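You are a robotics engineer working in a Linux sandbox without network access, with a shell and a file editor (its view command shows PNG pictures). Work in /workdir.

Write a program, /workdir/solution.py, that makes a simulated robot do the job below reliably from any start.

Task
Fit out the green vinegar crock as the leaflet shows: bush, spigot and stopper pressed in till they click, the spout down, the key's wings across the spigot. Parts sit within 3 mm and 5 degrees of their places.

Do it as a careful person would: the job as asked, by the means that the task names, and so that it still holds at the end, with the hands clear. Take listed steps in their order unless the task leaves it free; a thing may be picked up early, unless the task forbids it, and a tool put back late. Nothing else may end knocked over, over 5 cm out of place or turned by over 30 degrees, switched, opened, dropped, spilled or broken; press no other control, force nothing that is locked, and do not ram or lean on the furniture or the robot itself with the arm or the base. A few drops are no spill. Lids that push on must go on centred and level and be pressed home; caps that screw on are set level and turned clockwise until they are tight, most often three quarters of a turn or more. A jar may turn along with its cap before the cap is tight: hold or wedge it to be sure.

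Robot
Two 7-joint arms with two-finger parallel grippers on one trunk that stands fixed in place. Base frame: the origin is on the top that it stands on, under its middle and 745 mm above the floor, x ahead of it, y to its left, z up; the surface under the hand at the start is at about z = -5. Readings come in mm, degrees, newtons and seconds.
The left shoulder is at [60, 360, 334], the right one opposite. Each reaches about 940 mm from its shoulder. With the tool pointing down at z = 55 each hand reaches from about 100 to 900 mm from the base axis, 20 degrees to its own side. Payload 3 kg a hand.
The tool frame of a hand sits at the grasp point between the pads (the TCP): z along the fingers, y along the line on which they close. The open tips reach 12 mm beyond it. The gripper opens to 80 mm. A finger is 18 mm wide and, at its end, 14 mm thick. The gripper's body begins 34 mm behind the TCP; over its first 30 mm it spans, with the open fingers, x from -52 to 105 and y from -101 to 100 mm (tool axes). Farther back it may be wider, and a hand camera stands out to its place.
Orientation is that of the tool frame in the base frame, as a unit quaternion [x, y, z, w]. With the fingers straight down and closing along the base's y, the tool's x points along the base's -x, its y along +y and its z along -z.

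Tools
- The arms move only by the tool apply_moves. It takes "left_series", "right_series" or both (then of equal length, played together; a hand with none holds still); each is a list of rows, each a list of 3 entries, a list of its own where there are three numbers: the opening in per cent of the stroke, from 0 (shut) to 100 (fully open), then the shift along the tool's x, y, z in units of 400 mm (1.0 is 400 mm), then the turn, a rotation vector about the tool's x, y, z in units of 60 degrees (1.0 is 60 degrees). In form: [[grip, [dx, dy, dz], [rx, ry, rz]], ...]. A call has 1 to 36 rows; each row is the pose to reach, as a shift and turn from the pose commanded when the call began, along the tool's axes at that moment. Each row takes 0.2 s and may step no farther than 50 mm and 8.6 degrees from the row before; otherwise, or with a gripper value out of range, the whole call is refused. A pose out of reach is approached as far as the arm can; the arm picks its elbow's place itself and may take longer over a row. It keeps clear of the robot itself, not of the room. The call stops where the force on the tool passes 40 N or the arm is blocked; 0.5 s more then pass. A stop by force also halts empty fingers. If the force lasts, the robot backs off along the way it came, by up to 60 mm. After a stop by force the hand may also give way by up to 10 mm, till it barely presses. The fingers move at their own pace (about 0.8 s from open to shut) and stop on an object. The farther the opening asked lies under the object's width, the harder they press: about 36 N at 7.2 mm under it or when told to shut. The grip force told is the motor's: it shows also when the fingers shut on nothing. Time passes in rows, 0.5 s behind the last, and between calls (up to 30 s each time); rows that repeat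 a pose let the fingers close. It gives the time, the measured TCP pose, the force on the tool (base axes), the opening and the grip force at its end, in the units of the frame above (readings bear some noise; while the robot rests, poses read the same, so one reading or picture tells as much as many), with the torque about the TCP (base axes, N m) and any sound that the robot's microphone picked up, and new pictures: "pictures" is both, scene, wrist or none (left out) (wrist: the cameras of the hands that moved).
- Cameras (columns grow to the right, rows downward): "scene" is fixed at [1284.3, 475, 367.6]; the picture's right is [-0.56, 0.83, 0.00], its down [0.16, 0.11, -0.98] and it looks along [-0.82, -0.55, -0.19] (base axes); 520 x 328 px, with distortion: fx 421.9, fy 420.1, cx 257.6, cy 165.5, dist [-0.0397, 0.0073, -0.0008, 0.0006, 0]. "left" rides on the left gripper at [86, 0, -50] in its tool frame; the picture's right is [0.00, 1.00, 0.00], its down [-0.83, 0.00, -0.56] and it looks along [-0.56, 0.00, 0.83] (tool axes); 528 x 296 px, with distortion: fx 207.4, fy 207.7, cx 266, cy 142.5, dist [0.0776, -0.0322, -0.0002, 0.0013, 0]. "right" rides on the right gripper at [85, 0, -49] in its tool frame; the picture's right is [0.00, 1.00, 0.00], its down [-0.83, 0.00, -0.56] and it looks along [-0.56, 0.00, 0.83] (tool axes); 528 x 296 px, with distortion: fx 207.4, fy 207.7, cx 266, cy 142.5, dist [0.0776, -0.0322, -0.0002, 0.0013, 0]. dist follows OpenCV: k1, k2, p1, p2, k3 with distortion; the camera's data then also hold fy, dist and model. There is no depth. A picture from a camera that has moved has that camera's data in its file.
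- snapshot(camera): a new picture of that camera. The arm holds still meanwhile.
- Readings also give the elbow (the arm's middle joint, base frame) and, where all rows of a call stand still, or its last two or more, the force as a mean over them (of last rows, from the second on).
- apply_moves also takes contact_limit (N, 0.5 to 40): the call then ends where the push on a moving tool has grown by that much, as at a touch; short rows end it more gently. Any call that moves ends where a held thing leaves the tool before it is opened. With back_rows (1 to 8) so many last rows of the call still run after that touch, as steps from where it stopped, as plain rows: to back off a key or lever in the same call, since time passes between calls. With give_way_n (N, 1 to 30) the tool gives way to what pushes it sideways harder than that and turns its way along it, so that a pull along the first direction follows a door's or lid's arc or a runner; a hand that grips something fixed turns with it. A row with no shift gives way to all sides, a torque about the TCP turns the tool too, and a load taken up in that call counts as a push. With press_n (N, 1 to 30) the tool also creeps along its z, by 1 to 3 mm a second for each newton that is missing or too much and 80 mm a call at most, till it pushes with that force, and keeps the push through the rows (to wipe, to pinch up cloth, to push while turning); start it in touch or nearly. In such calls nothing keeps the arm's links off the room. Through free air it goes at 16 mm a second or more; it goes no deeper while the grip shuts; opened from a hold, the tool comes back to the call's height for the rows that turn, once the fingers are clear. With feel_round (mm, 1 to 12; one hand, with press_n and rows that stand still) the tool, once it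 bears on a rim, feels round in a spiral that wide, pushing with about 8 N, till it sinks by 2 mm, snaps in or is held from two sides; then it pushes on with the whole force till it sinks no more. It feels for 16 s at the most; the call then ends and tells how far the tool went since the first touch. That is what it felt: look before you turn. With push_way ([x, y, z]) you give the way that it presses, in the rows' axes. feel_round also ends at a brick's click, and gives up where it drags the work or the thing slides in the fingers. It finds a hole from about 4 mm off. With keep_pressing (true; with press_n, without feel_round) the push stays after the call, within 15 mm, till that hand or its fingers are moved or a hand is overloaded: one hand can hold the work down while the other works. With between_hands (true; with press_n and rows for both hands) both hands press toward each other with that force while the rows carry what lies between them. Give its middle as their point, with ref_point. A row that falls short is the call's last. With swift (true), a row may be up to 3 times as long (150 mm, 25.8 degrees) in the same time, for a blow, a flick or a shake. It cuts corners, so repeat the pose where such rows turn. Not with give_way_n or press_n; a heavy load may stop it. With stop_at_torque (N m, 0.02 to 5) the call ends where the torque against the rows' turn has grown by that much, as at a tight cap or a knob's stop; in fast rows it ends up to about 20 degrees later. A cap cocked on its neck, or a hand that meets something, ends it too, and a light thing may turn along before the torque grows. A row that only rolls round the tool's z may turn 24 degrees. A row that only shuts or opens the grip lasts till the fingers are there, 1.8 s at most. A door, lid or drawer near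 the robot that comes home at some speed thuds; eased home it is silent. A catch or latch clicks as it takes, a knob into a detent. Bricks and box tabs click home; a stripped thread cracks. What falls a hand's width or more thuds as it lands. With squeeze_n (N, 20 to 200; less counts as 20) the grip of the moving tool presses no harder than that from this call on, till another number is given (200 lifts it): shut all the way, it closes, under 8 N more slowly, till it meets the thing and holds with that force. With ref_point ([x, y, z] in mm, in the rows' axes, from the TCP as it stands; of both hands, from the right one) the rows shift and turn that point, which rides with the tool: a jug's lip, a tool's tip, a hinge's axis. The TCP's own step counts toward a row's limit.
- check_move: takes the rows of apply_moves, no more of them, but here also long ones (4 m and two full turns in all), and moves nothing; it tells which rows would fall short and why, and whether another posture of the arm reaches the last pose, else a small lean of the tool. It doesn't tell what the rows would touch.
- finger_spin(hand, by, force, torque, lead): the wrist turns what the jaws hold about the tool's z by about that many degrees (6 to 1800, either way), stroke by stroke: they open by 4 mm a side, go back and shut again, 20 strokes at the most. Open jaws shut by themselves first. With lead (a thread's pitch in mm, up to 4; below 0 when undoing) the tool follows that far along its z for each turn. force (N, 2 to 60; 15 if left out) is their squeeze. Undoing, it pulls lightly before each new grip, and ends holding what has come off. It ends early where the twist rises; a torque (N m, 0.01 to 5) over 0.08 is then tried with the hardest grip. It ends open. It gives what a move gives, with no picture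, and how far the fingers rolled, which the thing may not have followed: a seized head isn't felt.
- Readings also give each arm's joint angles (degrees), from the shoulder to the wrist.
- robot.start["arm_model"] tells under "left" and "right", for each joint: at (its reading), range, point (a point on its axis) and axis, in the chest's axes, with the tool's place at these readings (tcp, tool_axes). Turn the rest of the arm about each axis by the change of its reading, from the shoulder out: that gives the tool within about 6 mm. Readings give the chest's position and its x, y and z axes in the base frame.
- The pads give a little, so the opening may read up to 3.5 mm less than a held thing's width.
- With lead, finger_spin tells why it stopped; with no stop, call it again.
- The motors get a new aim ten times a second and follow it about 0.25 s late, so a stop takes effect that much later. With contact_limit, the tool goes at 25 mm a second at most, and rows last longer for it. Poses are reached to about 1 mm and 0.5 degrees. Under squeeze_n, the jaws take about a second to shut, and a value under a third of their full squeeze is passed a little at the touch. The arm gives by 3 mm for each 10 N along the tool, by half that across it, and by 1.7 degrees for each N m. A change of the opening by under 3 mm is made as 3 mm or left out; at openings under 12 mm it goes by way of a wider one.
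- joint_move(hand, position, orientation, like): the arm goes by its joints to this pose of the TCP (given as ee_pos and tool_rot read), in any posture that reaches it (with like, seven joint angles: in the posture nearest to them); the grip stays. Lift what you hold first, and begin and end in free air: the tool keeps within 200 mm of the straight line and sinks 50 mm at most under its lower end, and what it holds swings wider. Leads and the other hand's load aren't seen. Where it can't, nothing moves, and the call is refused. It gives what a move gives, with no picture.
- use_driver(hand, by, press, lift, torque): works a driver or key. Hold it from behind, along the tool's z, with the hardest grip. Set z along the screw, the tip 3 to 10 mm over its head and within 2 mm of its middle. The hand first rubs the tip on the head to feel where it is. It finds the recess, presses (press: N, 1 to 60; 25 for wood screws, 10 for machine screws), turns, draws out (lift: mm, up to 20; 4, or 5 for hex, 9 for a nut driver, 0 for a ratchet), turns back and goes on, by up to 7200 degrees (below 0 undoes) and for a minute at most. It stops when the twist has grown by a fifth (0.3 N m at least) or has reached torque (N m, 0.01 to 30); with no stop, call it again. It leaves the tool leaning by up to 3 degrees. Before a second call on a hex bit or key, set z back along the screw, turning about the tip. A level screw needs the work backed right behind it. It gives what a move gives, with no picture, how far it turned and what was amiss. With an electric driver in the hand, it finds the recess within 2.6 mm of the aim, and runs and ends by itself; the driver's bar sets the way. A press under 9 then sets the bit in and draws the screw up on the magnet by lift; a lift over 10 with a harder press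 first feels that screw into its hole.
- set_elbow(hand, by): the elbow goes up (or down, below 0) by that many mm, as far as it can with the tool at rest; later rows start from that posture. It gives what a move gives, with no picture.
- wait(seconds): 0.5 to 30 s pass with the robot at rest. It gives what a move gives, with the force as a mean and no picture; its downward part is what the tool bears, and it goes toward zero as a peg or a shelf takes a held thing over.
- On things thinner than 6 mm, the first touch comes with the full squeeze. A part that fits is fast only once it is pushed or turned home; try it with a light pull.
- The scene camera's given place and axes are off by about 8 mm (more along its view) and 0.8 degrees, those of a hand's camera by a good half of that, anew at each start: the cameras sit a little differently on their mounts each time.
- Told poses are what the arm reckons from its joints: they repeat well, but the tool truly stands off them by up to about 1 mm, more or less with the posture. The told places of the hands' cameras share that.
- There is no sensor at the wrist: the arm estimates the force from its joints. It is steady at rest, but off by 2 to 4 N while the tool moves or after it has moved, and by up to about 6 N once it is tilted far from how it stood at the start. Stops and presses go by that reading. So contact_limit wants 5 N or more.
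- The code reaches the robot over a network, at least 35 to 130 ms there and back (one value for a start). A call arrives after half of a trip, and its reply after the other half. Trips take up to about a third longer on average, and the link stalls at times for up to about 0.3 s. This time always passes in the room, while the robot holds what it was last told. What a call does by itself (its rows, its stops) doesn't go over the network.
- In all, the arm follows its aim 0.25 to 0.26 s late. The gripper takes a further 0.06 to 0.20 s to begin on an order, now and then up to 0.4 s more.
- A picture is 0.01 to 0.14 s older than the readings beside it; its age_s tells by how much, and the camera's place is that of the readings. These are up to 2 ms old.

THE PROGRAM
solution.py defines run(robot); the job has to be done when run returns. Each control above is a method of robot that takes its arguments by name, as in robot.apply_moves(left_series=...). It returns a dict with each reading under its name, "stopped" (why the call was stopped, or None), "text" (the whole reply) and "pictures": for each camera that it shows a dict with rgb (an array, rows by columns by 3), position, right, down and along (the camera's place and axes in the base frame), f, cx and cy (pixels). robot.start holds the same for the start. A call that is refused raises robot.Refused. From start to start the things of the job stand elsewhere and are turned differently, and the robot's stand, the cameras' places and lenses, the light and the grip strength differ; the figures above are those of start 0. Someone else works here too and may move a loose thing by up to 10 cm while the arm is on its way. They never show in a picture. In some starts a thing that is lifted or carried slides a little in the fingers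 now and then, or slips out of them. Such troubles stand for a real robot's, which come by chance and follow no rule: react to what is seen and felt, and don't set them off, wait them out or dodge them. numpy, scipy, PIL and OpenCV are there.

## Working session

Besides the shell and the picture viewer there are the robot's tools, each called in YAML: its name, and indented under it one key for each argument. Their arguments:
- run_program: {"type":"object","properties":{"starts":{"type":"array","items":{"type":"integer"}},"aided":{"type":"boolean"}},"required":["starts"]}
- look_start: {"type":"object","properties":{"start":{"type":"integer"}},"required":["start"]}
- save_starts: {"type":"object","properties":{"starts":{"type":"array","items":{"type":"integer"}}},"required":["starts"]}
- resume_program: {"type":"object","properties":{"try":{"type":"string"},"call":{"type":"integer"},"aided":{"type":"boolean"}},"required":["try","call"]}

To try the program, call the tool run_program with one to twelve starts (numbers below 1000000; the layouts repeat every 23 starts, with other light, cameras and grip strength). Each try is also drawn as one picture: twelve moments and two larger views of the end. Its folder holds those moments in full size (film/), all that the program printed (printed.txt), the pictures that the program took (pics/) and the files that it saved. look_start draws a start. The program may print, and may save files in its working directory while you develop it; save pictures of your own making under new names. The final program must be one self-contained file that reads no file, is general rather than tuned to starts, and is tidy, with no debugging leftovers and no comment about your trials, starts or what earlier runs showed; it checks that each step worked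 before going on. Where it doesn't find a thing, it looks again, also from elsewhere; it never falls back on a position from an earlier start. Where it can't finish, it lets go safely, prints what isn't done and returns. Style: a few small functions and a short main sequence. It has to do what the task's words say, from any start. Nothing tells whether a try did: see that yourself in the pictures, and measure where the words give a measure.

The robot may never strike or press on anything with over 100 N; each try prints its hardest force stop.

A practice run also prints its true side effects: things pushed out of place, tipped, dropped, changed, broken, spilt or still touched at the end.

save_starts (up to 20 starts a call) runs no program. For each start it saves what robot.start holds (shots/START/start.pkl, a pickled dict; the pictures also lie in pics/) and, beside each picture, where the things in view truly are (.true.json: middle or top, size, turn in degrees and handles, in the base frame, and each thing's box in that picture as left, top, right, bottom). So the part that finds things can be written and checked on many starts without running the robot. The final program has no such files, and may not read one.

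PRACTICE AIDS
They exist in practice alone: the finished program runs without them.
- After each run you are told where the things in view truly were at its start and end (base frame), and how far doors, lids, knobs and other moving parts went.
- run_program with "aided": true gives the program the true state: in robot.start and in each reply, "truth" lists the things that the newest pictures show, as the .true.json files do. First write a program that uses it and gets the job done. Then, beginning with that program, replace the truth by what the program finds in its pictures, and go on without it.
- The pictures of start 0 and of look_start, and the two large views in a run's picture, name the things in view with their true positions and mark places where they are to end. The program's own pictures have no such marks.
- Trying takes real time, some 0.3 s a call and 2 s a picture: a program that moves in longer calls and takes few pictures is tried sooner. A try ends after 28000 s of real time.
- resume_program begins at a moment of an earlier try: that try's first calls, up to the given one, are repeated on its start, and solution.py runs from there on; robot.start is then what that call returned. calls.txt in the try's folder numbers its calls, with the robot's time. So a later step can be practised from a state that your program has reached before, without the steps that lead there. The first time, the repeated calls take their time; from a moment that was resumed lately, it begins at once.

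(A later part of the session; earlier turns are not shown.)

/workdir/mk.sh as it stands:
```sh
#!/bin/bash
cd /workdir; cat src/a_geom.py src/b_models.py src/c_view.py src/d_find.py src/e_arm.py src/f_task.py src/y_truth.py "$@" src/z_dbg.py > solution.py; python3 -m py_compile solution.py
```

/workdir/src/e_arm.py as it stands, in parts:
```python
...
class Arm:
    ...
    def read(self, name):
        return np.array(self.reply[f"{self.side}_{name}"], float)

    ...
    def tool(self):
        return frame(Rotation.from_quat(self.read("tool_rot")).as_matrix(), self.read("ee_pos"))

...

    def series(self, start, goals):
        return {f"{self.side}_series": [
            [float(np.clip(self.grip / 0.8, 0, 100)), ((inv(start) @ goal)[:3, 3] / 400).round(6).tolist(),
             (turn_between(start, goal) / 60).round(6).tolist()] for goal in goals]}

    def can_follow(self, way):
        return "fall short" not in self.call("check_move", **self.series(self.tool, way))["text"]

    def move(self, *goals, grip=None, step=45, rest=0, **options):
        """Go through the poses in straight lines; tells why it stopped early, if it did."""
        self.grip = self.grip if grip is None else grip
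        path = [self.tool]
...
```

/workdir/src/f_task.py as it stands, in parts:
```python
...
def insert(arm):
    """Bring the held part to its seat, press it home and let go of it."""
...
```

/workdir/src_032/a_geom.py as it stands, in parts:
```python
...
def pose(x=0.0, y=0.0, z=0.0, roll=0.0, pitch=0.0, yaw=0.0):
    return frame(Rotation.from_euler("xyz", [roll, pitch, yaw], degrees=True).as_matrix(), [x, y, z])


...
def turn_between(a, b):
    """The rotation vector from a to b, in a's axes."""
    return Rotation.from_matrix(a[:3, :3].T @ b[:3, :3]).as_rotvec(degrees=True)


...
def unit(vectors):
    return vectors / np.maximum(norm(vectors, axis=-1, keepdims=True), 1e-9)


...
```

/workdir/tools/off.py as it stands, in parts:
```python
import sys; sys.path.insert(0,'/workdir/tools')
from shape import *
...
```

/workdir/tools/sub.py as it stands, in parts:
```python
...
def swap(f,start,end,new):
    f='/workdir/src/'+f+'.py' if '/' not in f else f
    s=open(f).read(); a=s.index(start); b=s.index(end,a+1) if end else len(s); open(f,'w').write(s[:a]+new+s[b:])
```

```bash
cd /workdir && cat src/a_geom.py src/b_models.py src/y_truth.py src/z_dbg.py; cat /tmp/pop.py; cat /tmp/drop2.py; cat /tmp/probe.py; cat lg lf; cat tools/sub.py
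```

```text
"""Fit out the vinegar crock: bush, spigot, key, grate, lid, filling cup and stopper, in the leaflet's order.

Every thing has a solid model. Its pose is found by fitting the model's edges to the pictures of the hand
cameras. Lengths are in mm, angles in degrees, poses are 4 x 4 matrices.
"""
import heapq
import itertools
from dataclasses import dataclass
from functools import cached_property

import cv2
import numpy as np
from numpy.linalg import inv, norm
from scipy.spatial import cKDTree
from scipy.spatial.transform import Rotation


# ---------------------------------------------------------------- poses

def pose(x=0.0, y=0.0, z=0.0, roll=0.0, pitch=0.0, yaw=0.0):
    return frame(Rotation.from_euler("xyz", [roll, pitch, yaw], degrees=True).as_matrix(), [x, y, z])


def frame(axes, origin):
    result = np.eye(4)
    result[:3, :3], result[:3, 3] = axes, origin
    return result


def apply(at, points):
    return np.asarray(points, float) @ at[:3, :3].T + at[:3, 3]


def turn_between(a, b):
    """The rotation vector from a to b, in a's axes."""
    return Rotation.from_matrix(a[:3, :3].T @ b[:3, :3]).as_rotvec(degrees=True)


def gap(a, b):
    return norm(a[:3, 3] - b[:3, 3])


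def heading(vector):
    return np.degrees(np.arctan2(vector[1], vector[0]))


def angle(a, b):
    return np.degrees(np.arccos(np.clip(np.dot(a, b), -1, 1)))


def unit(vectors):
    return vectors / np.maximum(norm(vectors, axis=-1, keepdims=True), 1e-9)


def blend(a, b, share):
    turn = Rotation.from_rotvec(share * turn_between(a, b), degrees=True).as_matrix()
    return frame(a[:3, :3] @ turn, a[:3, 3] + share * (b[:3, 3] - a[:3, 3]))


# ---------------------------------------------------------------- solid models

WHOLE = (0, 0, 0, np.inf)


class Solid:
    """A profile of (radius, height) corners, listed anticlockwise, swept round the z axis of `at`.

    With `slab`, the section is a rectangle that is so many times as long in x as in y. With `stretch`, the halves of
    the round section are drawn apart by that much each way along y.
    """

    def __init__(self, profile, at=pose(), slab=None, stretch=0):
        profile = np.array(profile, float)
        self.profile, self.at, self.slab, self.stretch = profile, at, slab, stretch
        self.low = profile[:, 1].min() - 1
        cells = np.round((profile - [0, self.low]) * 4).astype(np.int32)
        self.mask = cv2.fillPoly(np.zeros(cells.max(0)[::-1] + 3, np.uint8), [cells], 1)
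        if slab:
            section = np.array([[slab, 1], [-slab, 1], [-slab, -1], [slab, -1]])
        else:
            turns = np.radians(np.arange(3.75, 360, 7.5) if profile[:, 0].max() > 14 else np.arange(7.5, 360, 15))
            section = np.c_[np.cos(turns), np.sin(turns)]
        drawn = np.sign(section) * [0, stretch]
        rings = apply(at, [np.c_[r * section + drawn, np.full(len(section), z)] for r, z in profile])
        above, beside = np.roll(rings, -1, 0), np.roll(rings, -1, 1)
        faces = unit(np.cross(np.roll(above, -1, 1) - rings, above - beside))
        faces[profile[:, 0] + np.roll(profile[:, 0], -1) == 0] = 0
        spacing = max(2, norm(np.ptp(rings, axis=(0, 1))) / 30)
        edges = []
        for ends, others in ((beside, np.roll(faces, 1, 0)), (above, np.roll(faces, 1, 1))):
            for a, b, one, other in zip(*(v.reshape(-1, 3) for v in (rings, ends, faces, others))):
                if norm(b - a) > 0.1 and norm(one) > 0.5 and norm(other) > 0.5 and one @ other < 0.99999:
                    count = max(1, round(norm(b - a) / spacing))
                    edges += [(a + (b - a) * (i + 0.5) / count, unit(b - a), one, other) for i in range(count)]
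        self.edges, self.bands = np.array(edges), np.concatenate([rings, above], 1)

    def contains(self, points):
        x, y, z = np.moveaxis(apply(inv(self.at), points), -1, 0)
        y = np.maximum(abs(y) - self.stretch, 0)
        radius = np.maximum(abs(x) / self.slab, y) if self.slab else np.hypot(x, y)
        rows = np.clip(np.round((z - self.low) * 4), 0, self.mask.shape[0] - 1).astype(int)
        return self.mask[rows, np.minimum(np.round(radius * 4), self.mask.shape[1] - 1).astype(int)] > 0


def hidden(points, eye, bodies):
    """Which points lie behind one of the (model, pose) bodies, seen from the eye."""
    rays = points[:, None] + unit(eye - points)[:, None] * np.geomspace(1.5, 190, 30)[:, None]
    result = np.zeros(len(points), bool)
    for model, at in bodies:
        local = apply(inv(at), rays)
        for solid in model:
            result |= solid.contains(local).any(1)
    return result


def outline(model, at, eye, others=(), focus=WHOLE):
    """Points and directions of the silhouettes and creases that the eye sees, within the sphere `focus`."""
    points, along, one, other = np.concatenate([solid.edges for solid in model]).transpose(1, 0, 2)
    to_eye = apply(inv(at), eye) - points
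    sees_one, sees_other = (one * to_eye).sum(1) > 0, (other * to_eye).sum(1) > 0
    keep = np.flatnonzero((sees_one != sees_other) | (sees_one & ((one * other).sum(1) < 0.8)))
    keep = keep[norm(points[keep] - focus[:3], axis=1) < focus[3]]
    lifted = apply(at, points[keep] + 0.4 * unit(one[keep] + other[keep]))
    keep = keep[~hidden(lifted, eye, [(model, at), *others])]
    return points[keep], along[keep]


@dataclass(eq=False)
class Thing:
    """Something in the workplace; `at` is its pose while that is known."""
    name: str
    tint: tuple
    model: list
    turns: tuple = (0,)         # turns about its z axis that leave it looking the same
    at: np.ndarray = None

    @property
    def cloud(self):
        return np.concatenate([solid.edges[:, 0] for solid in self.model])

    @cached_property
    def middle(self):
        return self.cloud.mean(0)


@dataclass(eq=False)
class Part(Thing):
    """A thing that goes into its seat along its own -z. Once fitted, it counts as a piece of the crock."""
    seat: np.ndarray = None     # its place, in the crock's frame
    mouth: tuple = None         # the sphere of the crock that is looked at to aim it
    depth: float = 0            # how far it goes in
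    snaps: bool = False
    handle: float = 0           # how far up its axis the fingers take it
    width: float = 0            # its width there
    lean: float = 100           # how far from its axis the hand may lean
    lies: tuple = ()            # the ways it can lie once fallen: its axis's tilt and its turn about that axis
    spot: np.ndarray = None     # where it was last
    strayed: bool = False       # whether it had to be looked for, and so may lie askew
    sticks: np.ndarray = None   # its pose in the crock's frame while it is part way in
    fitted: bool = False        # whether it is home

    @property
    def started(self):
        return self.sticks is not None


# Tints as log(red / green) and log(blue / green), taken from the board's.
GREY, GREEN, CREAM = (0, 0), (-0.26, -0.54), (0.09, -0.15)
CORK, BOXWOOD, OAK, ROSEWOOD = (0.25, -0.35), (0.23, -0.47), (0.29, -0.4), (0.25, -0.2)
ROUND = tuple(range(0, 360, 30))
BOARD = Thing("board", GREY, [
    Solid([(0, -12), (450, -12), (450, 0), (0, 0)], slab=170 / 450),
    Solid([(6, 0), (14, 0), (14, 18), (6, 18)], pose(70, 300)),
    Solid([(6, 0), (16, 0), (16, 18), (6, 18)], pose(80, -330)),
    Solid([(0, 0), (17, 0), (17, 21), (0, 21)], pose(49, -200), slab=0.25),
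    Solid([(0, 0), (13, 0), (13, 6), (0, 6)], pose(67, -200), slab=0.3),
    Solid([(0, 0), (11, 0), (11, 33), (0, 33)], pose(31, 210), slab=0.45),
    Solid([(0, 0), (11, 0), (11, 19), (0, 19)], pose(75, 210), slab=0.9)])
CROCK = Thing("crock", GREEN, [
    Solid([(0, 36), (56, 36), (71.6, 60.5), (80, 90), (81, 120), (79.3, 145.5), (69, 165.5), (58.3, 185.5), (60, 210.4),
           (51.8, 210.4), (49.3, 207.4), (49.3, 158), (42, 158), (42, 140), (0, 140)]),
    Solid([(13.4, 70), (23.8, 70), (20, 97), (15, 97), (13.4, 95)], pose(z=80, pitch=90))])
BUSH = Part("bush", CORK, [
    Solid([(7.2, -18), (12.2, -18), (13, -16.5), (13, 0), (16.2, 0), (15.6, 16), (8.8, 16), (7.2, 14)])],
    ROUND, seat=pose(97, 0, 80, pitch=90), mouth=(97, 0, 80, 34), depth=18, snaps=True, handle=16.5, width=32,
    lean=180, lies=((0, 0), (79, 0), (180, 0)))
SPIGOT = Part("spigot", BOXWOOD, [
    Solid([(0, -26), (6, -26), (7, -24.5), (7, 0), (11, 0), (9.3, 20), (6.9, 20), (6.9, 54), (0, 58)]),
    Solid([(0, -13), (12.4, -13), (12.4, 14), (6.9, 14), (5.4, 12), (5.4, -10), (0, -10)],
          pose(z=29, pitch=-90)),
    Solid([(0, -6), (5, -4), (6.9, 0), (6.6, 13.5), (0, 13.5)], pose(4, 0, 56, pitch=71))],
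    seat=pose(113, 0, 80, pitch=90), mouth=(113, 0, 80, 28), depth=26, snaps=True, handle=29, width=25,
    lean=124, lies=((0, 0), (82, 0), (87, 90), (87, -90), (90, 180)))
KEY = Part("key", ROSEWOOD, [
    Solid([(0, 0), (3.7, 0), (4.7, 1.5), (4.7, 22.2), (8, 22.2), (8, 23.4), (0, 27)]),
    Solid([(0, 26.7), (2.5, 26.8), (3.8, 27.6), (4.6, 28.9), (4.6, 41.7), (3.8, 43), (2.5, 43.8), (0, 43.9)],
          stretch=14.1)],
    (0, 180), seat=pose(142, 0, 71), mouth=(146, 0, 82, 38), depth=23, handle=35, width=38, lies=((98, 0),))
GRATE = Part("grate", OAK, [
    Solid([(0, 0), (47, 0), (48.2, 1.5), (48.2, 7.5), (6.5, 7.5), (6.5, 28), (8.4, 32), (8.4, 52), (0, 52)])],
    ROUND, seat=pose(z=158), mouth=(0, 0, 210, 66), depth=52, handle=42, width=16)
LID = Part("lid", GREEN, [
    Solid([(5.8, 10), (43, 10), (43, 0), (48, 0), (48, 10), (60.5, 10), (61, 14), (17.6, 25.5), (16, 40),
           (8.2, 40), (5.8, 38)])],
    ROUND, seat=pose(z=200.7), mouth=(0, 0, 210, 66), depth=9.5, handle=33.5, width=34)
CUP = Part("cup", CREAM, [
    Solid([(0, 0), (4.5, 0), (5.5, 1.5), (5.5, 24), (19.5, 44.6), (21.1, 64), (18.1, 64), (16.7, 62),
           (16.7, 47), (0, 47)])],
    ROUND, seat=pose(z=210.7), mouth=(0, 0, 238, 26), depth=30, handle=55, width=41, lies=((72, 0),))
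STOPPER = Part("stopper", ROSEWOOD, [
    Solid([(0, 0), (15, 0), (16.2, 1.5), (16.2, 14), (20.8, 14), (20.8, 17.5), (10, 21.5), (11, 33.5),
           (6, 37), (0, 37)])],
    ROUND, seat=pose(z=260.7), mouth=(0, 0, 270, 32), depth=14, snaps=True, handle=30.5, width=21,
    lies=((70, 0), (122, 0)))
PARTS = [BUSH, SPIGOT, KEY, GRATE, LID, CUP, STOPPER]

# The hand in the tool's frame: a pad's outline and a finger's hulls (y from the jaw's face), and covering spheres.
PAD = [(9, -1.2, 9.3), (9, 9.4, 9.4), (9, 9.5, -5.3), (-9, 8.6, -5.2), (-9, 0, -5.3)]
FINGER = [[(10.5, -1.5, 11), (10.5, 16, 11), (10.5, -1.5, -7), (10.5, 17, -7)],
          [(12, 7, -6), (12, 17, -6), (12, 5, -40), (12, 34, -40)]]
HAND = np.array([(x, y, z, 12) for x in (-20, 20) for y in range(-90, 91, 30) for z in (-46, -88)]
                + [(x, y, z, 13) for x, z in ((70, -47), (95, -63)) for y in (-10, 10)]
                + [(-40, 0, -46, 12), (-40, 0, -88, 12), (60, 0, -75, 18)]
                + [(0, 0, z, 56) for z in (-140, -200, -260)], float)
DOWN = pose(roll=180)




def true_pose(name,t,z0=None):
    c=t['centre']
    if name=='crock': return pose(*c[:2],t['foot_top_z'][0],yaw=t['yaw']-90)@pose(-8.5)
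    if name=='board': return pose(*c[:2],t['foot_top_z'][0]+12,yaw=t['yaw']-90)
    if name=='bush': return pose(*c,yaw=t['yaw']-90)@pose(1,pitch=90)
    if name=='spigot': return pose(*c,yaw=t['yaw']-90)@pose(-20.5,0,3.4,pitch=90)
    return pose(*c[:2],t['foot_top_z'][0],yaw=t['yaw']-90 if name=='key' else 0)
def check(thing,label,*more,at=None,look=None):
    if look is not None and _spy.truth: look.look()
    at=thing.at if at is None else at
    if at is None: return note('CHECK',label,thing.name,'none')
    if thing.name not in _spy.fresh: return note('CHECK',label,thing.name,'at',at[:3,3],*more)
    t=_spy.truth[thing.name]; mid={'crock':[8.2,0,105],'bush':[0,0,-1],'spigot':[3.4,0,20.5],'key':[0,0,22],'grate':[0,0,26],'lid':[0,0,20],'cup':[0,0,32],'stopper':[0,0,18.5]}[thing.name]
    e=apply(at,mid)-t['centre']; yaw=heading(at[:3,2] if thing.name in('bush','spigot') else at[:3,0])
    note('CHECK',label,thing.name,'err',e.round(1),*(['yaw',round((yaw-t['yaw']+180)%180-90,1)] if thing.name in('crock','bush','spigot','key') else []),'tilt',t['tilt'],*more)

# ---- development harness (never part of the final program)
import pickle as _pk, traceback as _tb, re as _re
class _Spy:
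    def __init__(s, r): s.r=r; s.start=r.start; s.Refused=r.Refused; s.n=0; s.log=open('log.txt','w'); s.truth={}; s.see(r.start); s.last=r.start
    def see(s, rep):
        if rep.get('truth') or not hasattr(s,'fresh'): s.fresh=[t['name'].split()[-1] for t in rep.get('truth') or []]
        for t in rep.get('truth') or []:
            k=t['name'].split()[-1]; o=s.truth.get(k); s.truth[k]=t
            P={p.name:p for p in PARTS}.get(k)
            if o and k not in('flap','board') and norm(np.subtract(o['centre'],t['centre']))>4 and not (P and (P.at is None or P.started) and s.n>34):
                s.log.write(f"# MOVED {k} {o['centre']} -> {t['centre']} yaw {o['yaw']}->{t['yaw']} tilt {t['tilt']}\n")
    def __getattr__(s, name):
        f=getattr(s.r,name)
        def call(**k):
            rep=f(**k); s.n+=1; s.see(rep)
            side='left' if 'left_series' in k or 'left' in (k.get('hand'),k.get('camera')) else 'right'
            o={a:(np.round(b,2).tolist() if isinstance(b,list) else b) for a,b in k.items() if 'series' not in a}
            line=f'{s.n} {name} {side} {o}'
            if side+'_ee_pos' in rep:
                s.last=rep
                line+=f" t={rep['t']} p={rep[side+'_ee_pos']} F={rep[side+'_wrist_force']} w={rep[side+'_gripper_width']}/{rep[side+'_gripper_force']} q={np.round(rep[side+'_joint angles']).astype(int).tolist()}"
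            extra=[l for l in rep['text'].split('\n') if not _re.match(r't:|left_|right_|chest|taken|\w+ joints allow',l)]
            s.log.write(line+' '+' | '.join(extra)+'\n'); s.log.flush()
            if name=='snapshot':
                _pk.dump(dict(pic=rep['pictures'][k['camera']],truth=rep.get('truth'),side=side,state=dict(at={t.name:t.at for t in (BOARD,CROCK,*PARTS)},started=[p.name for p in PARTS if p.started],fitted=[p.name for p in PARTS if p.fitted],mount=_arms[side].mount,hold=_arms[side].hold,load=_arms[side].load and _arms[side].load.name),last={a:b for a,b in s.last.items() if a not in('pictures','truth')}),open(f'{side[0]}_{s.n:03d}.pkl','wb'))
            return rep
        return call
def note(*a):
    _spy.log.write('# '+' '.join(str(np.round(x,2)) if isinstance(x,(np.ndarray,float,np.floating)) else str(x) for x in a)+'\n'); _spy.log.flush()
_run=run
_arms={}; _init=Arm.__init__
def _init2(s,r,side): _init(s,r,side); _arms[side]=s
Arm.__init__=_init2
def run(robot):
    global _spy
    _spy=_Spy(robot)
    np.set_printoptions(suppress=True,linewidth=200)
    try: _run(_spy)
    except Exception as e: print(' < '.join(f'{f.name}:{f.lineno}' for f in _tb.extract_tb(e.__traceback__)[:0:-1]), repr(e)[:300])

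_ph=press_home; _np=next_part; _st={}
def next_part():
    if KEY.fitted and 'a' not in _st: _st['a']=1; Arm.clicks-=1
    return _np()
def press_home(arm, steadied, again):
    if 'a' in _st and 'b' not in _st:
        _st['b']=1; Arm.clicks+=1; way=seats(SPIGOT)[0][:3,2]
        press(arm.other, DOWN[:3, 2], 22, 8)
        press(arm, way, 33, 4, lambda: Arm.clicks<2)
        press(arm, way, 0, 4)
        press(arm.other, DOWN[:3, 2], 0, 3)
        print('pulled; clicks',Arm.clicks)
        return False
    return _ph(arm, steadied, again)

_pick=pick; _dropped=set()
def pick(part, arms, plan):
    arm=_pick(part, arms, plan)
    if part.name in _dropped or part.started or part in (GRATE,LID): return arm
    _dropped.add(part.name); rng=np.random.default_rng(int(CROCK.at[0,3]*10)+len(_dropped))
    arm.load=None
    arm.move(pose(*rng.uniform(-25,25,2),rng.uniform(0,20))@arm.tool@pose(pitch=rng.uniform(-15,15),roll=rng.uniform(-12,12)),step=8,rest=1)
    arm.move(grip=80,rest=8)
    raise Trouble('practice drop')

def run(robot):
    arms = left, right = Arm(robot, "left"), Arm(robot, "right")
    left.other, right.other = right, left
    a=left
    def free(w):
        t0=a.reply['t']
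        for k in range(30):
            if a.read('gripper_width')>w-0.55: break
            a.move(grip=w,rest=15)
        return a.reply['t']-t0
    free(27); a.move(grip=27,rest=3); base=a.tool
    def trial(g,sq):
        a.move(g,grip=22,rest=2,step=5); a.move(g,rest=1)
        a.move(grip=0,rest=4,squeeze_n=sq); w=float(a.read('gripper_width')); d=(inv(base)@a.tool)[:3,3]
        a.move(grip=w+8,rest=4); t=free(w+8)
        return f"{d[0]:.1f},{d[2]:.1f}:{w}"+(f" LOCK{t:.0f}s" if t else "")
    print('same',[trial(base,s) for s in (200,60,20,20,60)])
    print('x',[trial(base@pose(x=x),60) for x in np.arange(-3,3.1,0.5)])
    print('z',[trial(base@pose(z=z),60) for z in (-6,-4,-2,-1,0,1,2,4,6)])
    print('lean',[trial(base@pose(pitch=p),60) for p in (-30,-15,-7,0,7,15,30)])
#!/bin/bash
# short view of a run's log: ./lg RUN_startN [regex] [width]
grep -hE "${2:-^#|heard|stopped|out of reach|feel_round}" /workdir/runs/$1/log.txt | sed -E 's/apply_moves //; s/, .push_way.: \[[^]]*\]//; s/; the commanded pose.*//; s/the force on the tool changed by as much as was asked/TOUCH/; s/ +/ /g; s/CHECK //; s/stops so far: [0-9]+, the hardest at [0-9]+ N( \| )?//; s/the force on the tool passed its limit at/LIMIT/; s/\(the readings.*//; s/ \((left|right) hand\)//'"; s/'//g" | cut -c1-${3:-260}
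#!/bin/bash
# filtered log
/workdir/lg $1 '^#|heard|LIMIT|reach|feel|left the' ${2:-170} | grep -vE "^# (travel|find |survey|hover|track|held aim|rim |in hand|after|mount|board|crock|close|press [02] |press 22)" | sed -E 's/ q=\[[^]]*\]//'
def sub(f,a,b,n=1):
    f='/workdir/src/'+f+'.py' if '/' not in f else f
    s=open(f).read(); assert a in s,(f,a); open(f,'w').write(s.replace(a,b,n))
def swap(f,start,end,new):
    f='/workdir/src/'+f+'.py' if '/' not in f else f
    s=open(f).read(); a=s.index(start); b=s.index(end,a+1) if end else len(s); open(f,'w').write(s[:a]+new+s[b:])
```

```bash
cd /workdir && cat src/c_view.py src/d_find.py; ls; ls tries 2>/dev/null | tail -20
```

```text
# ---------------------------------------------------------------- seeing

class View:
    """One picture of a hand camera, with the camera's pose corrected by its mount."""

    def __init__(self, picture, tool, opening, mount=pose(), load=None, hold=None):
        axes = Rotation.from_matrix(np.column_stack([picture[k] for k in ("right", "down", "along")])).as_matrix()
        self.at = frame(axes, picture["position"]) @ mount
        self.eye, self.tool, self.opening, self.lens = self.at[:3, 3], tool, opening, picture
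        rgb = cv2.GaussianBlur(np.asarray(picture["rgb"], np.float32), (0, 0), 0.6)
        self.contrast = rgb @ np.float32([[0.33, 1.5, 1], [0.33, -1.5, 1], [0.33, 0, -2]])
        self.light = cv2.GaussianBlur(rgb.mean(2), (0, 0), 3) + 15
        self.tint = np.log(rgb + 14) @ np.float32([[1, 0], [-1, -1], [0, 1]])
        self.likenesses = {}
        self.clear = np.pad(np.ones(np.subtract(rgb.shape[:2], 6), np.uint8), 3)
        for side, piece in itertools.product((1, -1), FINGER):
            corners = [(x * edge, side * (opening / 2 + y), z) for x, y, z in piece for edge in (1, -1)]
            cv2.fillConvexPoly(self.clear, cv2.convexHull(np.int32(self.project(apply(tool, corners)))), 0)
        for solid in load.model if load else []:
            for band in self.project(apply(tool @ hold, solid.bands)):
                hull = cv2.convexHull(np.int32(band))
                cv2.polylines(cv2.fillConvexPoly(self.clear, hull, 0), [hull], True, 0, 7)
        self.grain = grain(self.contrast)
        self.grain *= (self.clear / (norm(self.grain, axis=2) + (self.light / 8) ** 2))[..., None]

    def project(self, points):
        x, y, z = np.moveaxis(apply(inv(self.at), points), -1, 0)
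        x, y = x / np.maximum(z, 1), y / np.maximum(z, 1)
        k1, k2, p1, p2, k3 = self.lens["dist"]
        r = np.minimum(x * x + y * y, 2.2)
        scale = 1 + r * (k1 + r * (k2 + r * k3)) + np.clip(2 * (p1 * y + p2 * x), -0.1, 0.1)
        return np.stack([(x * scale + p2 * r) * self.lens["f"] + self.lens["cx"],
                         (y * scale + p1 * r) * self.lens["fy"] + self.lens["cy"]], -1)

    def bodies(self, but):
        """The models and poses of what else may stand in the way."""
        return [(thing.model, thing.at) for thing in (CROCK, *PARTS) if thing is not but and thing.at is not None]

    def likeness(self, tint):
        """How well each pixel matches the tint, from 0 to 1. The board serves as a grey card."""
        if tint not in self.likenesses:
            grey = np.exp(-(norm(self.tint - (-0.025, -0.07), axis=2) / 0.125) ** 4) * self.clear
            if tint == GREY:
                return grey
            top = self.project(apply(BOARD.at, np.mgrid[-168:169:8, -448:449:8, :1].reshape(3, -1).T))
            board = cv2.fillConvexPoly(np.zeros_like(self.clear), cv2.convexHull(np.int32(top.clip(-9999, 9999))), 1)
            card = self.tint[grey * board > 0.3]
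            seen = self.tint - (np.median(card, 0) if len(card) > 50 else (-0.025, -0.07))
            strength = seen @ tint / np.dot(tint, tint)
            astray = norm(seen - strength[..., None] * tint, axis=2) / (0.05 + 0.15 * norm(tint))
            window = np.interp(strength, [0.25, 0.6, 1.5, 2], [0, 1, 1, 0])
            if tint[0] > 0.2:       # off the board, the table and the floor look like the wooden parts
                window *= board
            self.likenesses[tint] = np.float32(window * np.exp(-astray ** 2) * self.clear)
        return self.likenesses[tint]

    def across(self, points, along):
        """The picture's direction across each edge."""
        return unit(self.project(points + 0.2 * along) - self.project(points))[:, ::-1] * [1, -1]

    def edges_near(self, pixels, across, reach):
        """How far across each pixel the likeliest edge lies, and how clear it is (0 to 1)."""
        steps = np.arange(-reach - 1, reach + 1.1, 0.5)
        line = sample(self.contrast, pixels[:, None] + across[:, None] * steps[:, None], cv2.INTER_CUBIC)
        slope = norm(line[:, 2:] - line[:, :-2], axis=2) / sample(self.light, pixels[:, None]).clip(1)
        before, here, after = slope[:, :-2], slope[:, 1:-1], slope[:, 2:]
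        peaks = here * (here >= before) * (here > after)
        best = np.arange(len(pixels)), np.argmax(peaks * np.exp(-(steps[2:-2] / reach) ** 2), 1)
        fine = 0.25 * (after - before)[best] / np.maximum((2 * here - before - after)[best], 1e-6)
        clarity = np.clip((peaks[best] - 0.03) / 0.15, 0, 1) * sample(self.clear, pixels[:, None])[:, 0]
        return steps[2:-2][best[1]] + np.clip(fine, -0.5, 0.5), clarity


def sample(image, pixels, mode=cv2.INTER_NEAREST):
    return cv2.remap(image, np.float32(np.clip(pixels, -9, 9999)), None, mode)


def grain(image):
    """The edge at each pixel, as a vector at twice its angle: dark on light is the same as light on dark."""
    dx, dy = (np.atleast_3d(cv2.Scharr(image, -1, *order)) / 16 for order in ((1, 0), (0, 1)))
    return np.dstack([(dx * dx - dy * dy).sum(2), (2 * dx * dy).sum(2)])


def nudge(change):
    return frame(Rotation.from_rotvec(change[3:], degrees=True).as_matrix(), change[:3])


def fit_edges(sets, moved, spread, reach, start):
    """The change that best lays edges onto the pictures' edges, and the share of edges that then agree.

    `sets` holds (view, points, directions); `moved(change)` is the points' pose; `spread` is how large each
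    of the six changes is likely to be.
    """
    found, seen = [], 0
    for view, points, along in sets:
        at = moved(start)
        pixels, across = view.project(apply(at, points)), view.across(apply(at, points), along @ at[:3, :3].T)
        shift, clarity = view.edges_near(pixels, across, reach)
        seen += int(sample(view.clear, pixels[None]).sum())
        found.append((view, points, across, (pixels * across).sum(1) + shift, clarity))

    def misses(change):
        at = moved(change)
        return np.concatenate([(view.project(apply(at, points)) * across).sum(1) - aim
                               for view, points, across, aim, _ in found])

    clarity, change, spread = np.concatenate([f[-1] for f in found]), np.array(start, float), np.maximum(spread, 1e-4)
    for _ in range(3):
        miss = misses(change)
        rates = np.array([(misses(change + 0.01 * e) - miss) / 0.01 for e in np.eye(6)])
        weight = clarity / (1 + (3 * miss / reach) ** 2)
        change -= np.linalg.solve((rates * weight) @ rates.T + np.diag(spread ** -2.0),
                                  (rates * weight) @ miss + change / spread ** 2)
    return change, (clarity * (abs(misses(change)) < 0.8)).sum() / max(seen, 20)


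def pad_edges(opening, size=1.0):
    """Points and directions along the outline of both pads, drawn at that size."""
    corners = (np.array(PAD) - (0, 3, 0)) * size + (0, 3 + opening / 2, 0)
    corners = np.array([corners, corners * (1, -1, 1)])
    shares, sides = np.linspace(0.2, 0.8, 8)[:, None, None, None], np.diff(corners, axis=1)
    return (corners[:, :-1] + shares * sides).reshape(-1, 3), unit(shares * sides).reshape(-1, 3)


def find_mount(shots):
    """How the camera truly sits on the hand, from the dark pads' outline in (picture, tool, opening) shots."""
    views = [View(*shot) for shot in shots]
    hands = np.array([inv(view.at) @ view.tool for view in views])
    hand = frame(Rotation.from_matrix(hands[:, :3, :3]).mean().as_matrix(), hands[:, :3, 3].mean(0))
    for view in views:
        view.at, view.clear = pose(), np.ones_like(view.clear)

    def darker_inside(change):
        at = inv(nudge(change)) @ hand
        inner, outer = ([sample(view.contrast, view.project(apply(at, pad_edges(view.opening, size)[0]))[None])[..., 0]
                         for view in views] for size in (0.6, 1.35))
        return np.tanh(2 * np.log(np.add(outer, 6) / np.add(inner, 6))).mean()

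    sets, tries = [(view, *pad_edges(view.opening)) for view in views], []
    for change in np.mgrid[-8:9:4, -8:9:4, -15:16:6, :1, :1, :1].reshape(6, -1).T:
        for reach in (8, 4, 2, 1.5):
            change, agree = fit_edges(sets, lambda c: inv(nudge(c)) @ hand, [8, 8, 8, 0, 0, 0.3], reach, change)
        tries.append((agree + darker_inside(change), change))
    agree, change = max(tries, key=lambda t: t[0])
    note("mount", change, agree, max([0] + [a for a, c in tries if norm(c - change) > 1.5]))
    return nudge(change)


def refine(thing, at, views, spread, axes=pose(), reaches=(4, 2.5, 1.5), focus=WHOLE):
    """The thing's pose after fitting its edges, shifted and turned along these axes, and how well they agree."""
    pivot, change, agree = frame(axes[:3, :3], at[:3, 3]), np.zeros(6), 0
    spin = np.r_[0, 0, 0, at[:3, 2] @ axes[:3, :3]] * (thing.turns is ROUND)

    def moved(change):
        return pivot @ nudge(change - spin * (spin @ change)) @ inv(pivot) @ at

    for reach in reaches:
        sets = [(view, *outline(thing.model, moved(change), view.eye, view.bodies(thing), focus)) for view in views]
        if sets := [edges for edges in sets if len(edges[1])]:
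            change, agree = fit_edges(sets, moved, spread, reach, change)
    return moved(change), agree


def slide(thing, at, view, radius):
    """Slide the thing level, by about the radius at most, to where its silhouette best matches in colour and edges."""
    middle = apply(at, thing.middle)
    if angle(unit(middle - view.eye), view.at[:3, 2]) > 58:
        return 0, at
    rates = (view.project(middle + np.eye(3)[:2]) - view.project(middle)).T
    bands = [band for solid in thing.model for band in view.project(apply(at, solid.bands)).clip(-200, 700)]
    pixels = np.concatenate(bands)
    border, reach = int(min(np.ptp(pixels, axis=0).mean() / 7, 12)) + 2, int(radius * norm(rates, 2))
    low = np.floor(pixels.min(0)) - border
    size = np.int32(np.ceil(pixels.max(0)) + border - low + 1)
    fine = np.zeros(3 * size[::-1], np.float32)
    for band in bands:
        cv2.fillConvexPoly(fine, cv2.convexHull(np.int32(3 * (band - low) + 1.5)), 1)
    mask = cv2.resize(fine, size, interpolation=cv2.INTER_AREA)
    ring = cv2.dilate(mask, cv2.getStructuringElement(cv2.MORPH_ELLIPSE, (2 * border + 1,) * 2))
    ring -= cv2.dilate(mask, np.ones((3, 3)))
    edges = grain(mask) * mask.sum() / norm(grain(mask), axis=2).sum()
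    seen, clear = (cv2.warpAffine(np.float32(image), np.c_[np.eye(2), reach - low], size + 2 * reach)
                   for image in (np.dstack([view.likeness(thing.tint), view.grain]), view.clear))
    scores = cv2.matchTemplate(seen, np.dstack([mask - ring * min(1, mask.sum() / ring.sum()), edges]), cv2.TM_CCORR)
    scores /= 2 * np.maximum(cv2.matchTemplate(clear, mask, cv2.TM_CCORR), min(0.7 * mask.sum(), 4000))
    _, score, _, best = cv2.minMaxLoc(scores)
    return score, pose(*np.linalg.lstsq(rates, np.subtract(best, reach))[0]) @ at


def find(thing, views, rests, spots, radius, spread):
    """How sure the best match is (0 to 2) of any of these resting poses near any of the spots, and its pose."""
    room, fits = Room(thing), []
    tries = [(*slide(thing, pose(*spot) @ rest, view, radius), view) for view in views for spot in spots for rest in rests]
    for score, at, view in sorted(tries, key=lambda t: -t[0]):
        if score < 0.15 or len(fits) > 30:
            break
        if sum(gap(at, other) < 15 for _, other in fits) < 4 and (thing not in PARTS or room.has_place(thing, at, view)):
            at, agree = refine(thing, slide(thing, at, view, radius / 4)[1], [view], spread)
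            fits.append((slide(thing, at, view, 0)[0] + agree, at))
    return max(fits, key=lambda fit: fit[0], default=(0, None))


def find_board(views):
    """The board's pose, with x toward the edge that lies away from the robot."""
    sure, at = find(BOARD, views, [pose(z=7, yaw=yaw) for yaw in range(-90, 90, 3)], [(450, 0)], 350, [20, 20, 0, 0, 0, 3])
    note("board", sure)
    if sure < 0.5:
        raise Lost("the parts board is not in sight")
    return refine(BOARD, at, views, [20, 20, 5, 0, 0, 3], reaches=(12, 6, 3, 1.5))[0]


def find_crock(views):
    spots = apply(BOARD.at, list(itertools.product((-80, 80), range(-320, 321, 160), [0])))[:, :2]
    sure, at = find(CROCK, views, [frame(BOARD.at[:3, :3], [0, 0, BOARD.at[2, 3]])], spots, 120, [9, 9, 3, 0, 0, 0])
    note("crock", sure)
    if sure < 0.9:
        raise Lost("the crock is not in sight")
    at, _ = refine(CROCK, at, views, [5, 5, 5, 0, 0, 0])
    turned = [at @ pose(yaw=yaw) for yaw in range(0, 360, 3)]
    at = max(turned, key=lambda at: sum(slide(CROCK, at, view, 0)[0] for view in views))
    return refine(CROCK, at, views, [5, 5, 5, 0, 0, 5])[0]


def grounded(part, at):
    """The part's pose with these axes when it touches the plane z = 0 over the origin."""
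    return frame(at[:3, :3], [0, 0, -(part.cloud @ at[2, :3]).min()])


def find_part(part, views, middle, span):
    """How surely and where the pictures show the part near the middle, as laid out or as it may have fallen."""
    rests = [{BUSH: pose(z=22, pitch=90), SPIGOT: pose(z=32, pitch=90)}.get(part, pose())]
    rests += [grounded(part, pose(pitch=tilt) @ pose(yaw=turn)) for tilt, turn in part.lies if part.strayed]
    rests = [pose(z=BOARD.at[2, 3], yaw=yaw) @ rest for rest in rests
             for yaw in range(0, 360 // len(part.turns) if abs(rest[2, 2]) > 0.99 else 360, 15)]
    shifts = [(x, y, 0) for x in range(-span[0], span[0] + 1, 90) for y in range(-span[1], span[1] + 1, 90)]
    sure, at = find(part, views, rests, apply(frame(BOARD.at[:3, :3], middle), shifts)[:, :2], 60, [5, 5, 0, 0, 0, 10])
    note("find", part.name, sure)
    return sure, at


def measure(thing, starts, views, focus=WHOLE, yaw=3):
    """The best fit from any of these poses, with the height free, and how well it agrees."""
    tilt = 3 if thing in PARTS and thing.strayed and abs(starts[0][2, 2]) < 0.99 else 0
    return max((refine(thing, at, views, [4, 4, 2, tilt, tilt, yaw], reaches=(7, 4, 2.5, 1.5), focus=focus)
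                for at in starts), key=lambda fit: fit[1])


def around(at, radius):
    return [at] + [pose(*side * radius * axis) @ at for axis in np.eye(3) for side in (1, -1)]


def track(part, views):
    """The part's pose in these pictures if it is still about where it was; else None."""
    at, agree = measure(part, around(part.at, 3) + [slide(part, part.at, view, 12)[1] for view in views], views)
    cover = max(slide(part, at, view, 0)[0] for view in views)
    note("track", part.name, cover, agree)
    return at if agree + cover / 3 > 0.5 else None


def track_crock(views, focus):
    """Measure the crock anew: its turn from the whole of it, its place from the piece in focus."""
    starts = [CROCK.at @ pose(x, y) for x in (0, -5, 5) for y in range(-12, 13, 4)]
    at, _ = measure(CROCK, starts, views, focus, yaw=0)
    if focus[0]:
        turned, _ = refine(CROCK, at, views, [8, 8, 2, 0, 0, 4], reaches=(12, 7, 4, 2.5, 1.5))
        at = frame(turned[:3, :3], apply(at, focus[:3])) @ inv(pose(*focus[:3]))
    at, agree = measure(CROCK, around(at, 2), views, focus, yaw=0)
    check(CROCK, "aim", agree, (at - CROCK.at)[:3, 3], at=at)
    if agree < 0.38:
        raise Lost("the crock is not where it was")
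    CROCK.at = at


def in_hand(part, holds, views, mount):
    """The held part's pose in the tool's frame, fitted from each of these holds, and how well it agrees."""
    last = views[-1]
    views = [View({**last.lens, "rgb": view.lens["rgb"]}, last.tool, last.opening, mount) for view in views]
    fits = [refine(part, last.tool @ hold, views, [2, 0.3, 2, 0.3, 3, 1], last.tool) for hold in holds]
    return [(inv(last.tool) @ at, agree) for at, agree in fits]

__pycache__
lf
lg
lib0.py
mk.sh
pics
runs
shots
solution.py
src
src_017
src_022
src_023
src_024
src_032
start0
t1.py
t2.py
tools
v
```

```bash
cd /workdir && ls runs | tail -30; grep -n "check_move" runs/036_start42/log.txt | cut -c1-420 | sed -n '1,12p'; grep -c check_move runs/036_start42/log.txt; tail -40 runs/036_start42/log.txt | cut -c1-250
```

```text
024_start18
024_start3
024_start7
025_start9
026_start13
026_start14
026_start15
026_start7
027_start13
028_start13
029_start13
030_start13
031_start13
032_start25
032_start27
032_start29
032_start30
032_start31
032_start34
032_start38
032_start39
032_start40
032_start42
033_start42
034_start42
035_start42
036_start42
037_start42
038_start42
039_start42
22:17 check_move right {} every row is in reach
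27:21 check_move left {} every row is in reach
32:25 check_move left {} left hand would fall short: row 24, 25, 26, 27, 28, 29, 30 (row 24: joint 7 at its end (1 is at the shoulder); short by 2.0 mm and 73.0 degrees; another posture of the arm reaches the last pose)
33:26 check_move left {} left hand would fall short: row 24, 25, 26, 27, 28, 29, 30 (row 24: joint 7 at its end (1 is at the shoulder); short by 2.0 mm and 73.0 degrees; another posture of the arm reaches the last pose)
34:27 check_move left {} left hand would fall short: row 23, 24, 25, 26, 27, 28, 29, 30 (row 23: joint 7 at its end (1 is at the shoulder); short by 3.0 mm and 81.0 degrees; another posture of the arm reaches the last pose)
35:28 check_move left {} left hand would fall short: row 23, 24, 25, 26, 27, 28, 29, 30 (row 23: joint 7 at its end (1 is at the shoulder); short by 3.0 mm and 81.0 degrees; another posture of the arm reaches the last pose)
36:29 check_move left {} left hand would fall short: row 24, 25, 26, 27, 28, 29, 30 (row 24: joint 2, 7 at its end (1 is at the shoulder); short by 3.0 mm and 71.0 degrees; another posture of the arm reaches the last pose)
37:30 check_move left {} left hand would fall short: row 24, 25, 26, 27, 28, 29, 30 (row 24: joint 7 at its end (1 is at the shoulder); short by 2.0 mm and 73.0 degrees; another posture of the arm reaches the last pose)
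38:31 check_move left {} left hand would fall short: row 23, 24, 25, 26, 27, 28, 29, 30 (row 23: joint 7 at its end (1 is at the shoulder); short by 3.0 mm and 81.0 degrees; another posture of the arm reaches the last pose)
39:32 check_move left {} left hand would fall short: row 23, 24, 25, 26, 27, 28, 29, 30 (row 23: joint 7 at its end (1 is at the shoulder); short by 3.0 mm and 81.0 degrees; another posture of the arm reaches the last pose)
40:33 check_move left {} left hand would fall short: row 24, 25, 26, 27, 28, 29, 30 (row 24: joint 2, 7 at its end (1 is at the shoulder); short by 3.0 mm and 71.0 degrees; another posture of the arm reaches the last pose)
41:34 check_move left {} left hand would fall short: row 24, 25, 26, 27, 28, 29, 30 (row 24: joint 7 at its end (1 is at the shoulder); short by 2.0 mm and 73.0 degrees; another posture of the arm reaches the last pose)
59
291 apply_moves right {} t=503.1 p=[470.2, -270.2, 460.1] F=[-0.7, 0.0, -1.0] w=79.9/0.0 q=[-29, -9, 36, 105, 8, 109, 6] stops so far: 1, the hardest at 40 N
292 snapshot right {'camera': 'right'} 
# mount [ 1.11  2.72 -8.1   0.    0.    0.52] 1.75 1.29
293 snapshot right {'camera': 'right'} 
# board 1.47
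# crock 0.67
# TROUBLE the crock is not in sight
294 check_move right {} every row is in reach
# travel right 1 0 1.3 (130, (0, 0, 0, 0, 0, 0, 0))
295 apply_moves right {} t=517.0 p=[440.3, -576.0, 430.7] F=[0.7, -0.1, -0.7] w=79.9/0.0 q=[-42, -23, 10, 127, 4, 75, -33] stops so far: 1, the hardest at 40 N
296 check_move left {} every row is in reach
# travel left 1 0 1.3 (130, (0, 0, 0, 0, 0, 0, 0))
297 apply_moves left {} t=520.5 p=[440.3, 575.8, 430.1] F=[0.6, -0.2, -2.6] w=79.9/0.0 q=[-34, -22, 4, 127, 1, 75, -31] stops so far: 1, the hardest at 40 N
298 apply_moves left {} t=523.1 p=[404.3, 198.2, 459.3] F=[0.8, 2.0, -1.2] w=79.9/0.0 q=[-21, -19, 35, 114, 16, 109, 11] stops so far: 1, the hardest at 40 N
299 apply_moves left {} t=524.9 p=[404.3, 198.3, 459.1] F=[0.7, 1.8, -1.5] w=16.3/0.0 q=[-21, -19, 35, 114, 16, 109, 11] stops so far: 1, the hardest at 40 N
300 snapshot left {'camera': 'left'} 
301 apply_moves left {} t=526.6 p=[404.3, 198.3, 459.6] F=[0.2, 1.6, -1.2] w=48.3/0.2 q=[-21, -19, 35, 114, 16, 109, 11] stops so far: 1, the hardest at 40 N
302 snapshot left {'camera': 'left'} 
303 apply_moves left {} t=528.3 p=[404.3, 198.3, 459.6] F=[0.3, 2.0, -1.2] w=79.9/0.3 q=[-21, -19, 35, 114, 16, 109, 11] stops so far: 1, the hardest at 40 N
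304 snapshot left {'camera': 'left'} 
# mount [-0.22 -4.84 -4.1   0.    0.    0.  ] 1.84 1.61
305 snapshot left {'camera': 'left'} 
306 apply_moves right {} t=533.2 p=[405.5, -198.0, 460.6] F=[-0.4, 0.1, -1.8] w=79.9/0.1 q=[-30, -20, 42, 113, 18, 111, 9] stops so far: 1, the hardest at 40 N
307 apply_moves right {} t=535.0 p=[405.5, -198.1, 460.6] F=[-0.5, 0.1, -1.8] w=16.3/0.1 q=[-30, -20, 42, 113, 18, 111, 9] stops so far: 1, the hardest at 40 N
308 snapshot right {'camera': 'right'} 
309 apply_moves right {} t=536.7 p=[405.5, -198.1, 460.6] F=[-0.6, 0.1, -1.8] w=48.3/0.0 q=[-30, -20, 42, 113, 18, 111, 9] stops so far: 1, the hardest at 40 N
310 snapshot right {'camera': 'right'} 
311 apply_moves right {} t=538.3 p=[405.5, -198.1, 461.1] F=[-0.7, 0.2, -1.9] w=79.9/0.0 q=[-30, -20, 42, 113, 18, 111, 9] stops so far: 1, the hardest at 40 N
312 snapshot right {'camera': 'right'} 
# mount [ 0.93  2.68 -8.02  0.    0.    0.56] 1.79 1.28
313 snapshot right {'camera': 'right'} 
# board 1.72
# crock 0.58
# TROUBLE the crock is not in sight
314 check_move right {} every row is in reach
# travel right 1 0 1.3 (130, (0, 0, 0, 0, 0, 0, 0))
315 apply_moves right {} t=552.2 p=[440.5, -576.6, 430.7] F=[0.8, 0.9, -1.5] w=79.9/0.0 q=[-45, -23, 13, 127, 5, 75, -34] stops so far: 1, the hardest at 40 N
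316 check_move left {} every row is in reach
# travel left 1 0 1.3 (130, (0, 0, 0, 0, 0, 0, 0))
317 apply_moves left {} t=555.7 p=[438.9, 576.1, 430.9] F=[1.8, -0.3, -0.8] w=79.9/0.0 q=[-38, -22, 7, 127, 2, 75, -32] stops so far: 1, the hardest at 40 N
```

```bash
cd /workdir && cat > /tmp/e1.py <<'EOF'
import sys; sys.path.insert(0,'/workdir/tools')
from sub import *
swap('e_arm','    def series(self, start, goals):','    def can_follow(','''    def series(self, start, goals):
        """The rows for these poses. Their rotation vectors run on smoothly past half a turn."""
        rows, last = [], np.zeros(3)
        for goal in goals:
            turn = turn_between(start, goal)
            last = min(turn, turn - 360 * unit(turn), key=lambda same: norm(same - last))
            rows.append([float(np.clip(self.grip / 0.8, 0, 100)), ((inv(start) @ goal)[:3, 3] / 400).round(6).tolist(),
                         (last / 60).round(6).tolist()])
        return {f"{self.side}_series": rows}

''')
EOF
python3 /tmp/e1.py
cat > /tmp/probe2.py <<'EOF'

def run(robot):
    arms = left, right = Arm(robot, "left"), Arm(robot, "right")
    left.other, right.other = right, left
    a=left
    a.move(a.tool@pose(yaw=110))
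    print(a.read('joint angles'))
    t=a.tool
    way=[t@pose(x=k,yaw=-k*10)@pose(pitch=k) for k in range(1,24)]
    print(robot.check_move(**a.series(t,way))['text'], a.series(t,way)['left_series'][-1])
    print(a.move(*[t@pose(x=k*.7,yaw=-k*7)@pose(pitch=k*.7) for k in range(1,34)]), a.read('joint angles'))
EOF
./mk.sh /tmp/probe2.py
```

```text
(no output)
```

run_program:
  starts: [0]
  aided: true

```text
start 0: the program ran to its end; ended at 11 s after 3 calls; force stops 0; side effects: none; picture: runs/040_start0/film.png
truly, at the start (base frame, mm): spigot key middle [576.0, 303.0, 29.0], turned 93.0 degrees; round wooden grate middle [306.0, -332.0, 33.0], turned 91.0 degrees; stoneware lid middle [466.0, 279.0, 27.0], turned -28.0 degrees; filling cup middle [474.0, -417.0, 39.0], turned -120.0 degrees; cork bush middle [518.0, -313.0, 29.0], turned 81.0 degrees; boxwood spigot middle [591.0, 90.0, 35.0], turned 81.0 degrees; knobbed stopper middle [367.0, 80.0, 25.0], turned 140.0 degrees; stoneware crock middle [433.0, -98.0, 112.0], turned 81.0 degrees; leaflet middle [223.0, 199.0, 127.0], turned 78.0 degrees
truly, at the end (base frame, mm): spigot key middle [576.0, 303.0, 29.0], turned 93.0 degrees; round wooden grate middle [306.0, -332.0, 33.0], turned 91.0 degrees; stoneware lid middle [466.0, 279.0, 27.0], turned -28.0 degrees; filling cup middle [474.0, -417.0, 39.0], turned -120.0 degrees; cork bush middle [518.0, -313.0, 29.0], turned 81.0 degrees; boxwood spigot middle [591.0, 90.0, 35.0], turned 81.0 degrees; knobbed stopper middle [367.0, 80.0, 25.0], turned 140.0 degrees; stoneware crock middle [433.0, -98.0, 112.0], turned 81.0 degrees
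[  18.1  -17.6  -11.3  128.5   -3.8   68.9 -101.6]
every row is in reach [100.0, [0.0575, -0.0, -0.0], [0.757421, -0.353191, -3.722843]]
None [ -6.3 -22.    2.4 136.7  25.6  57.  104.6]
```

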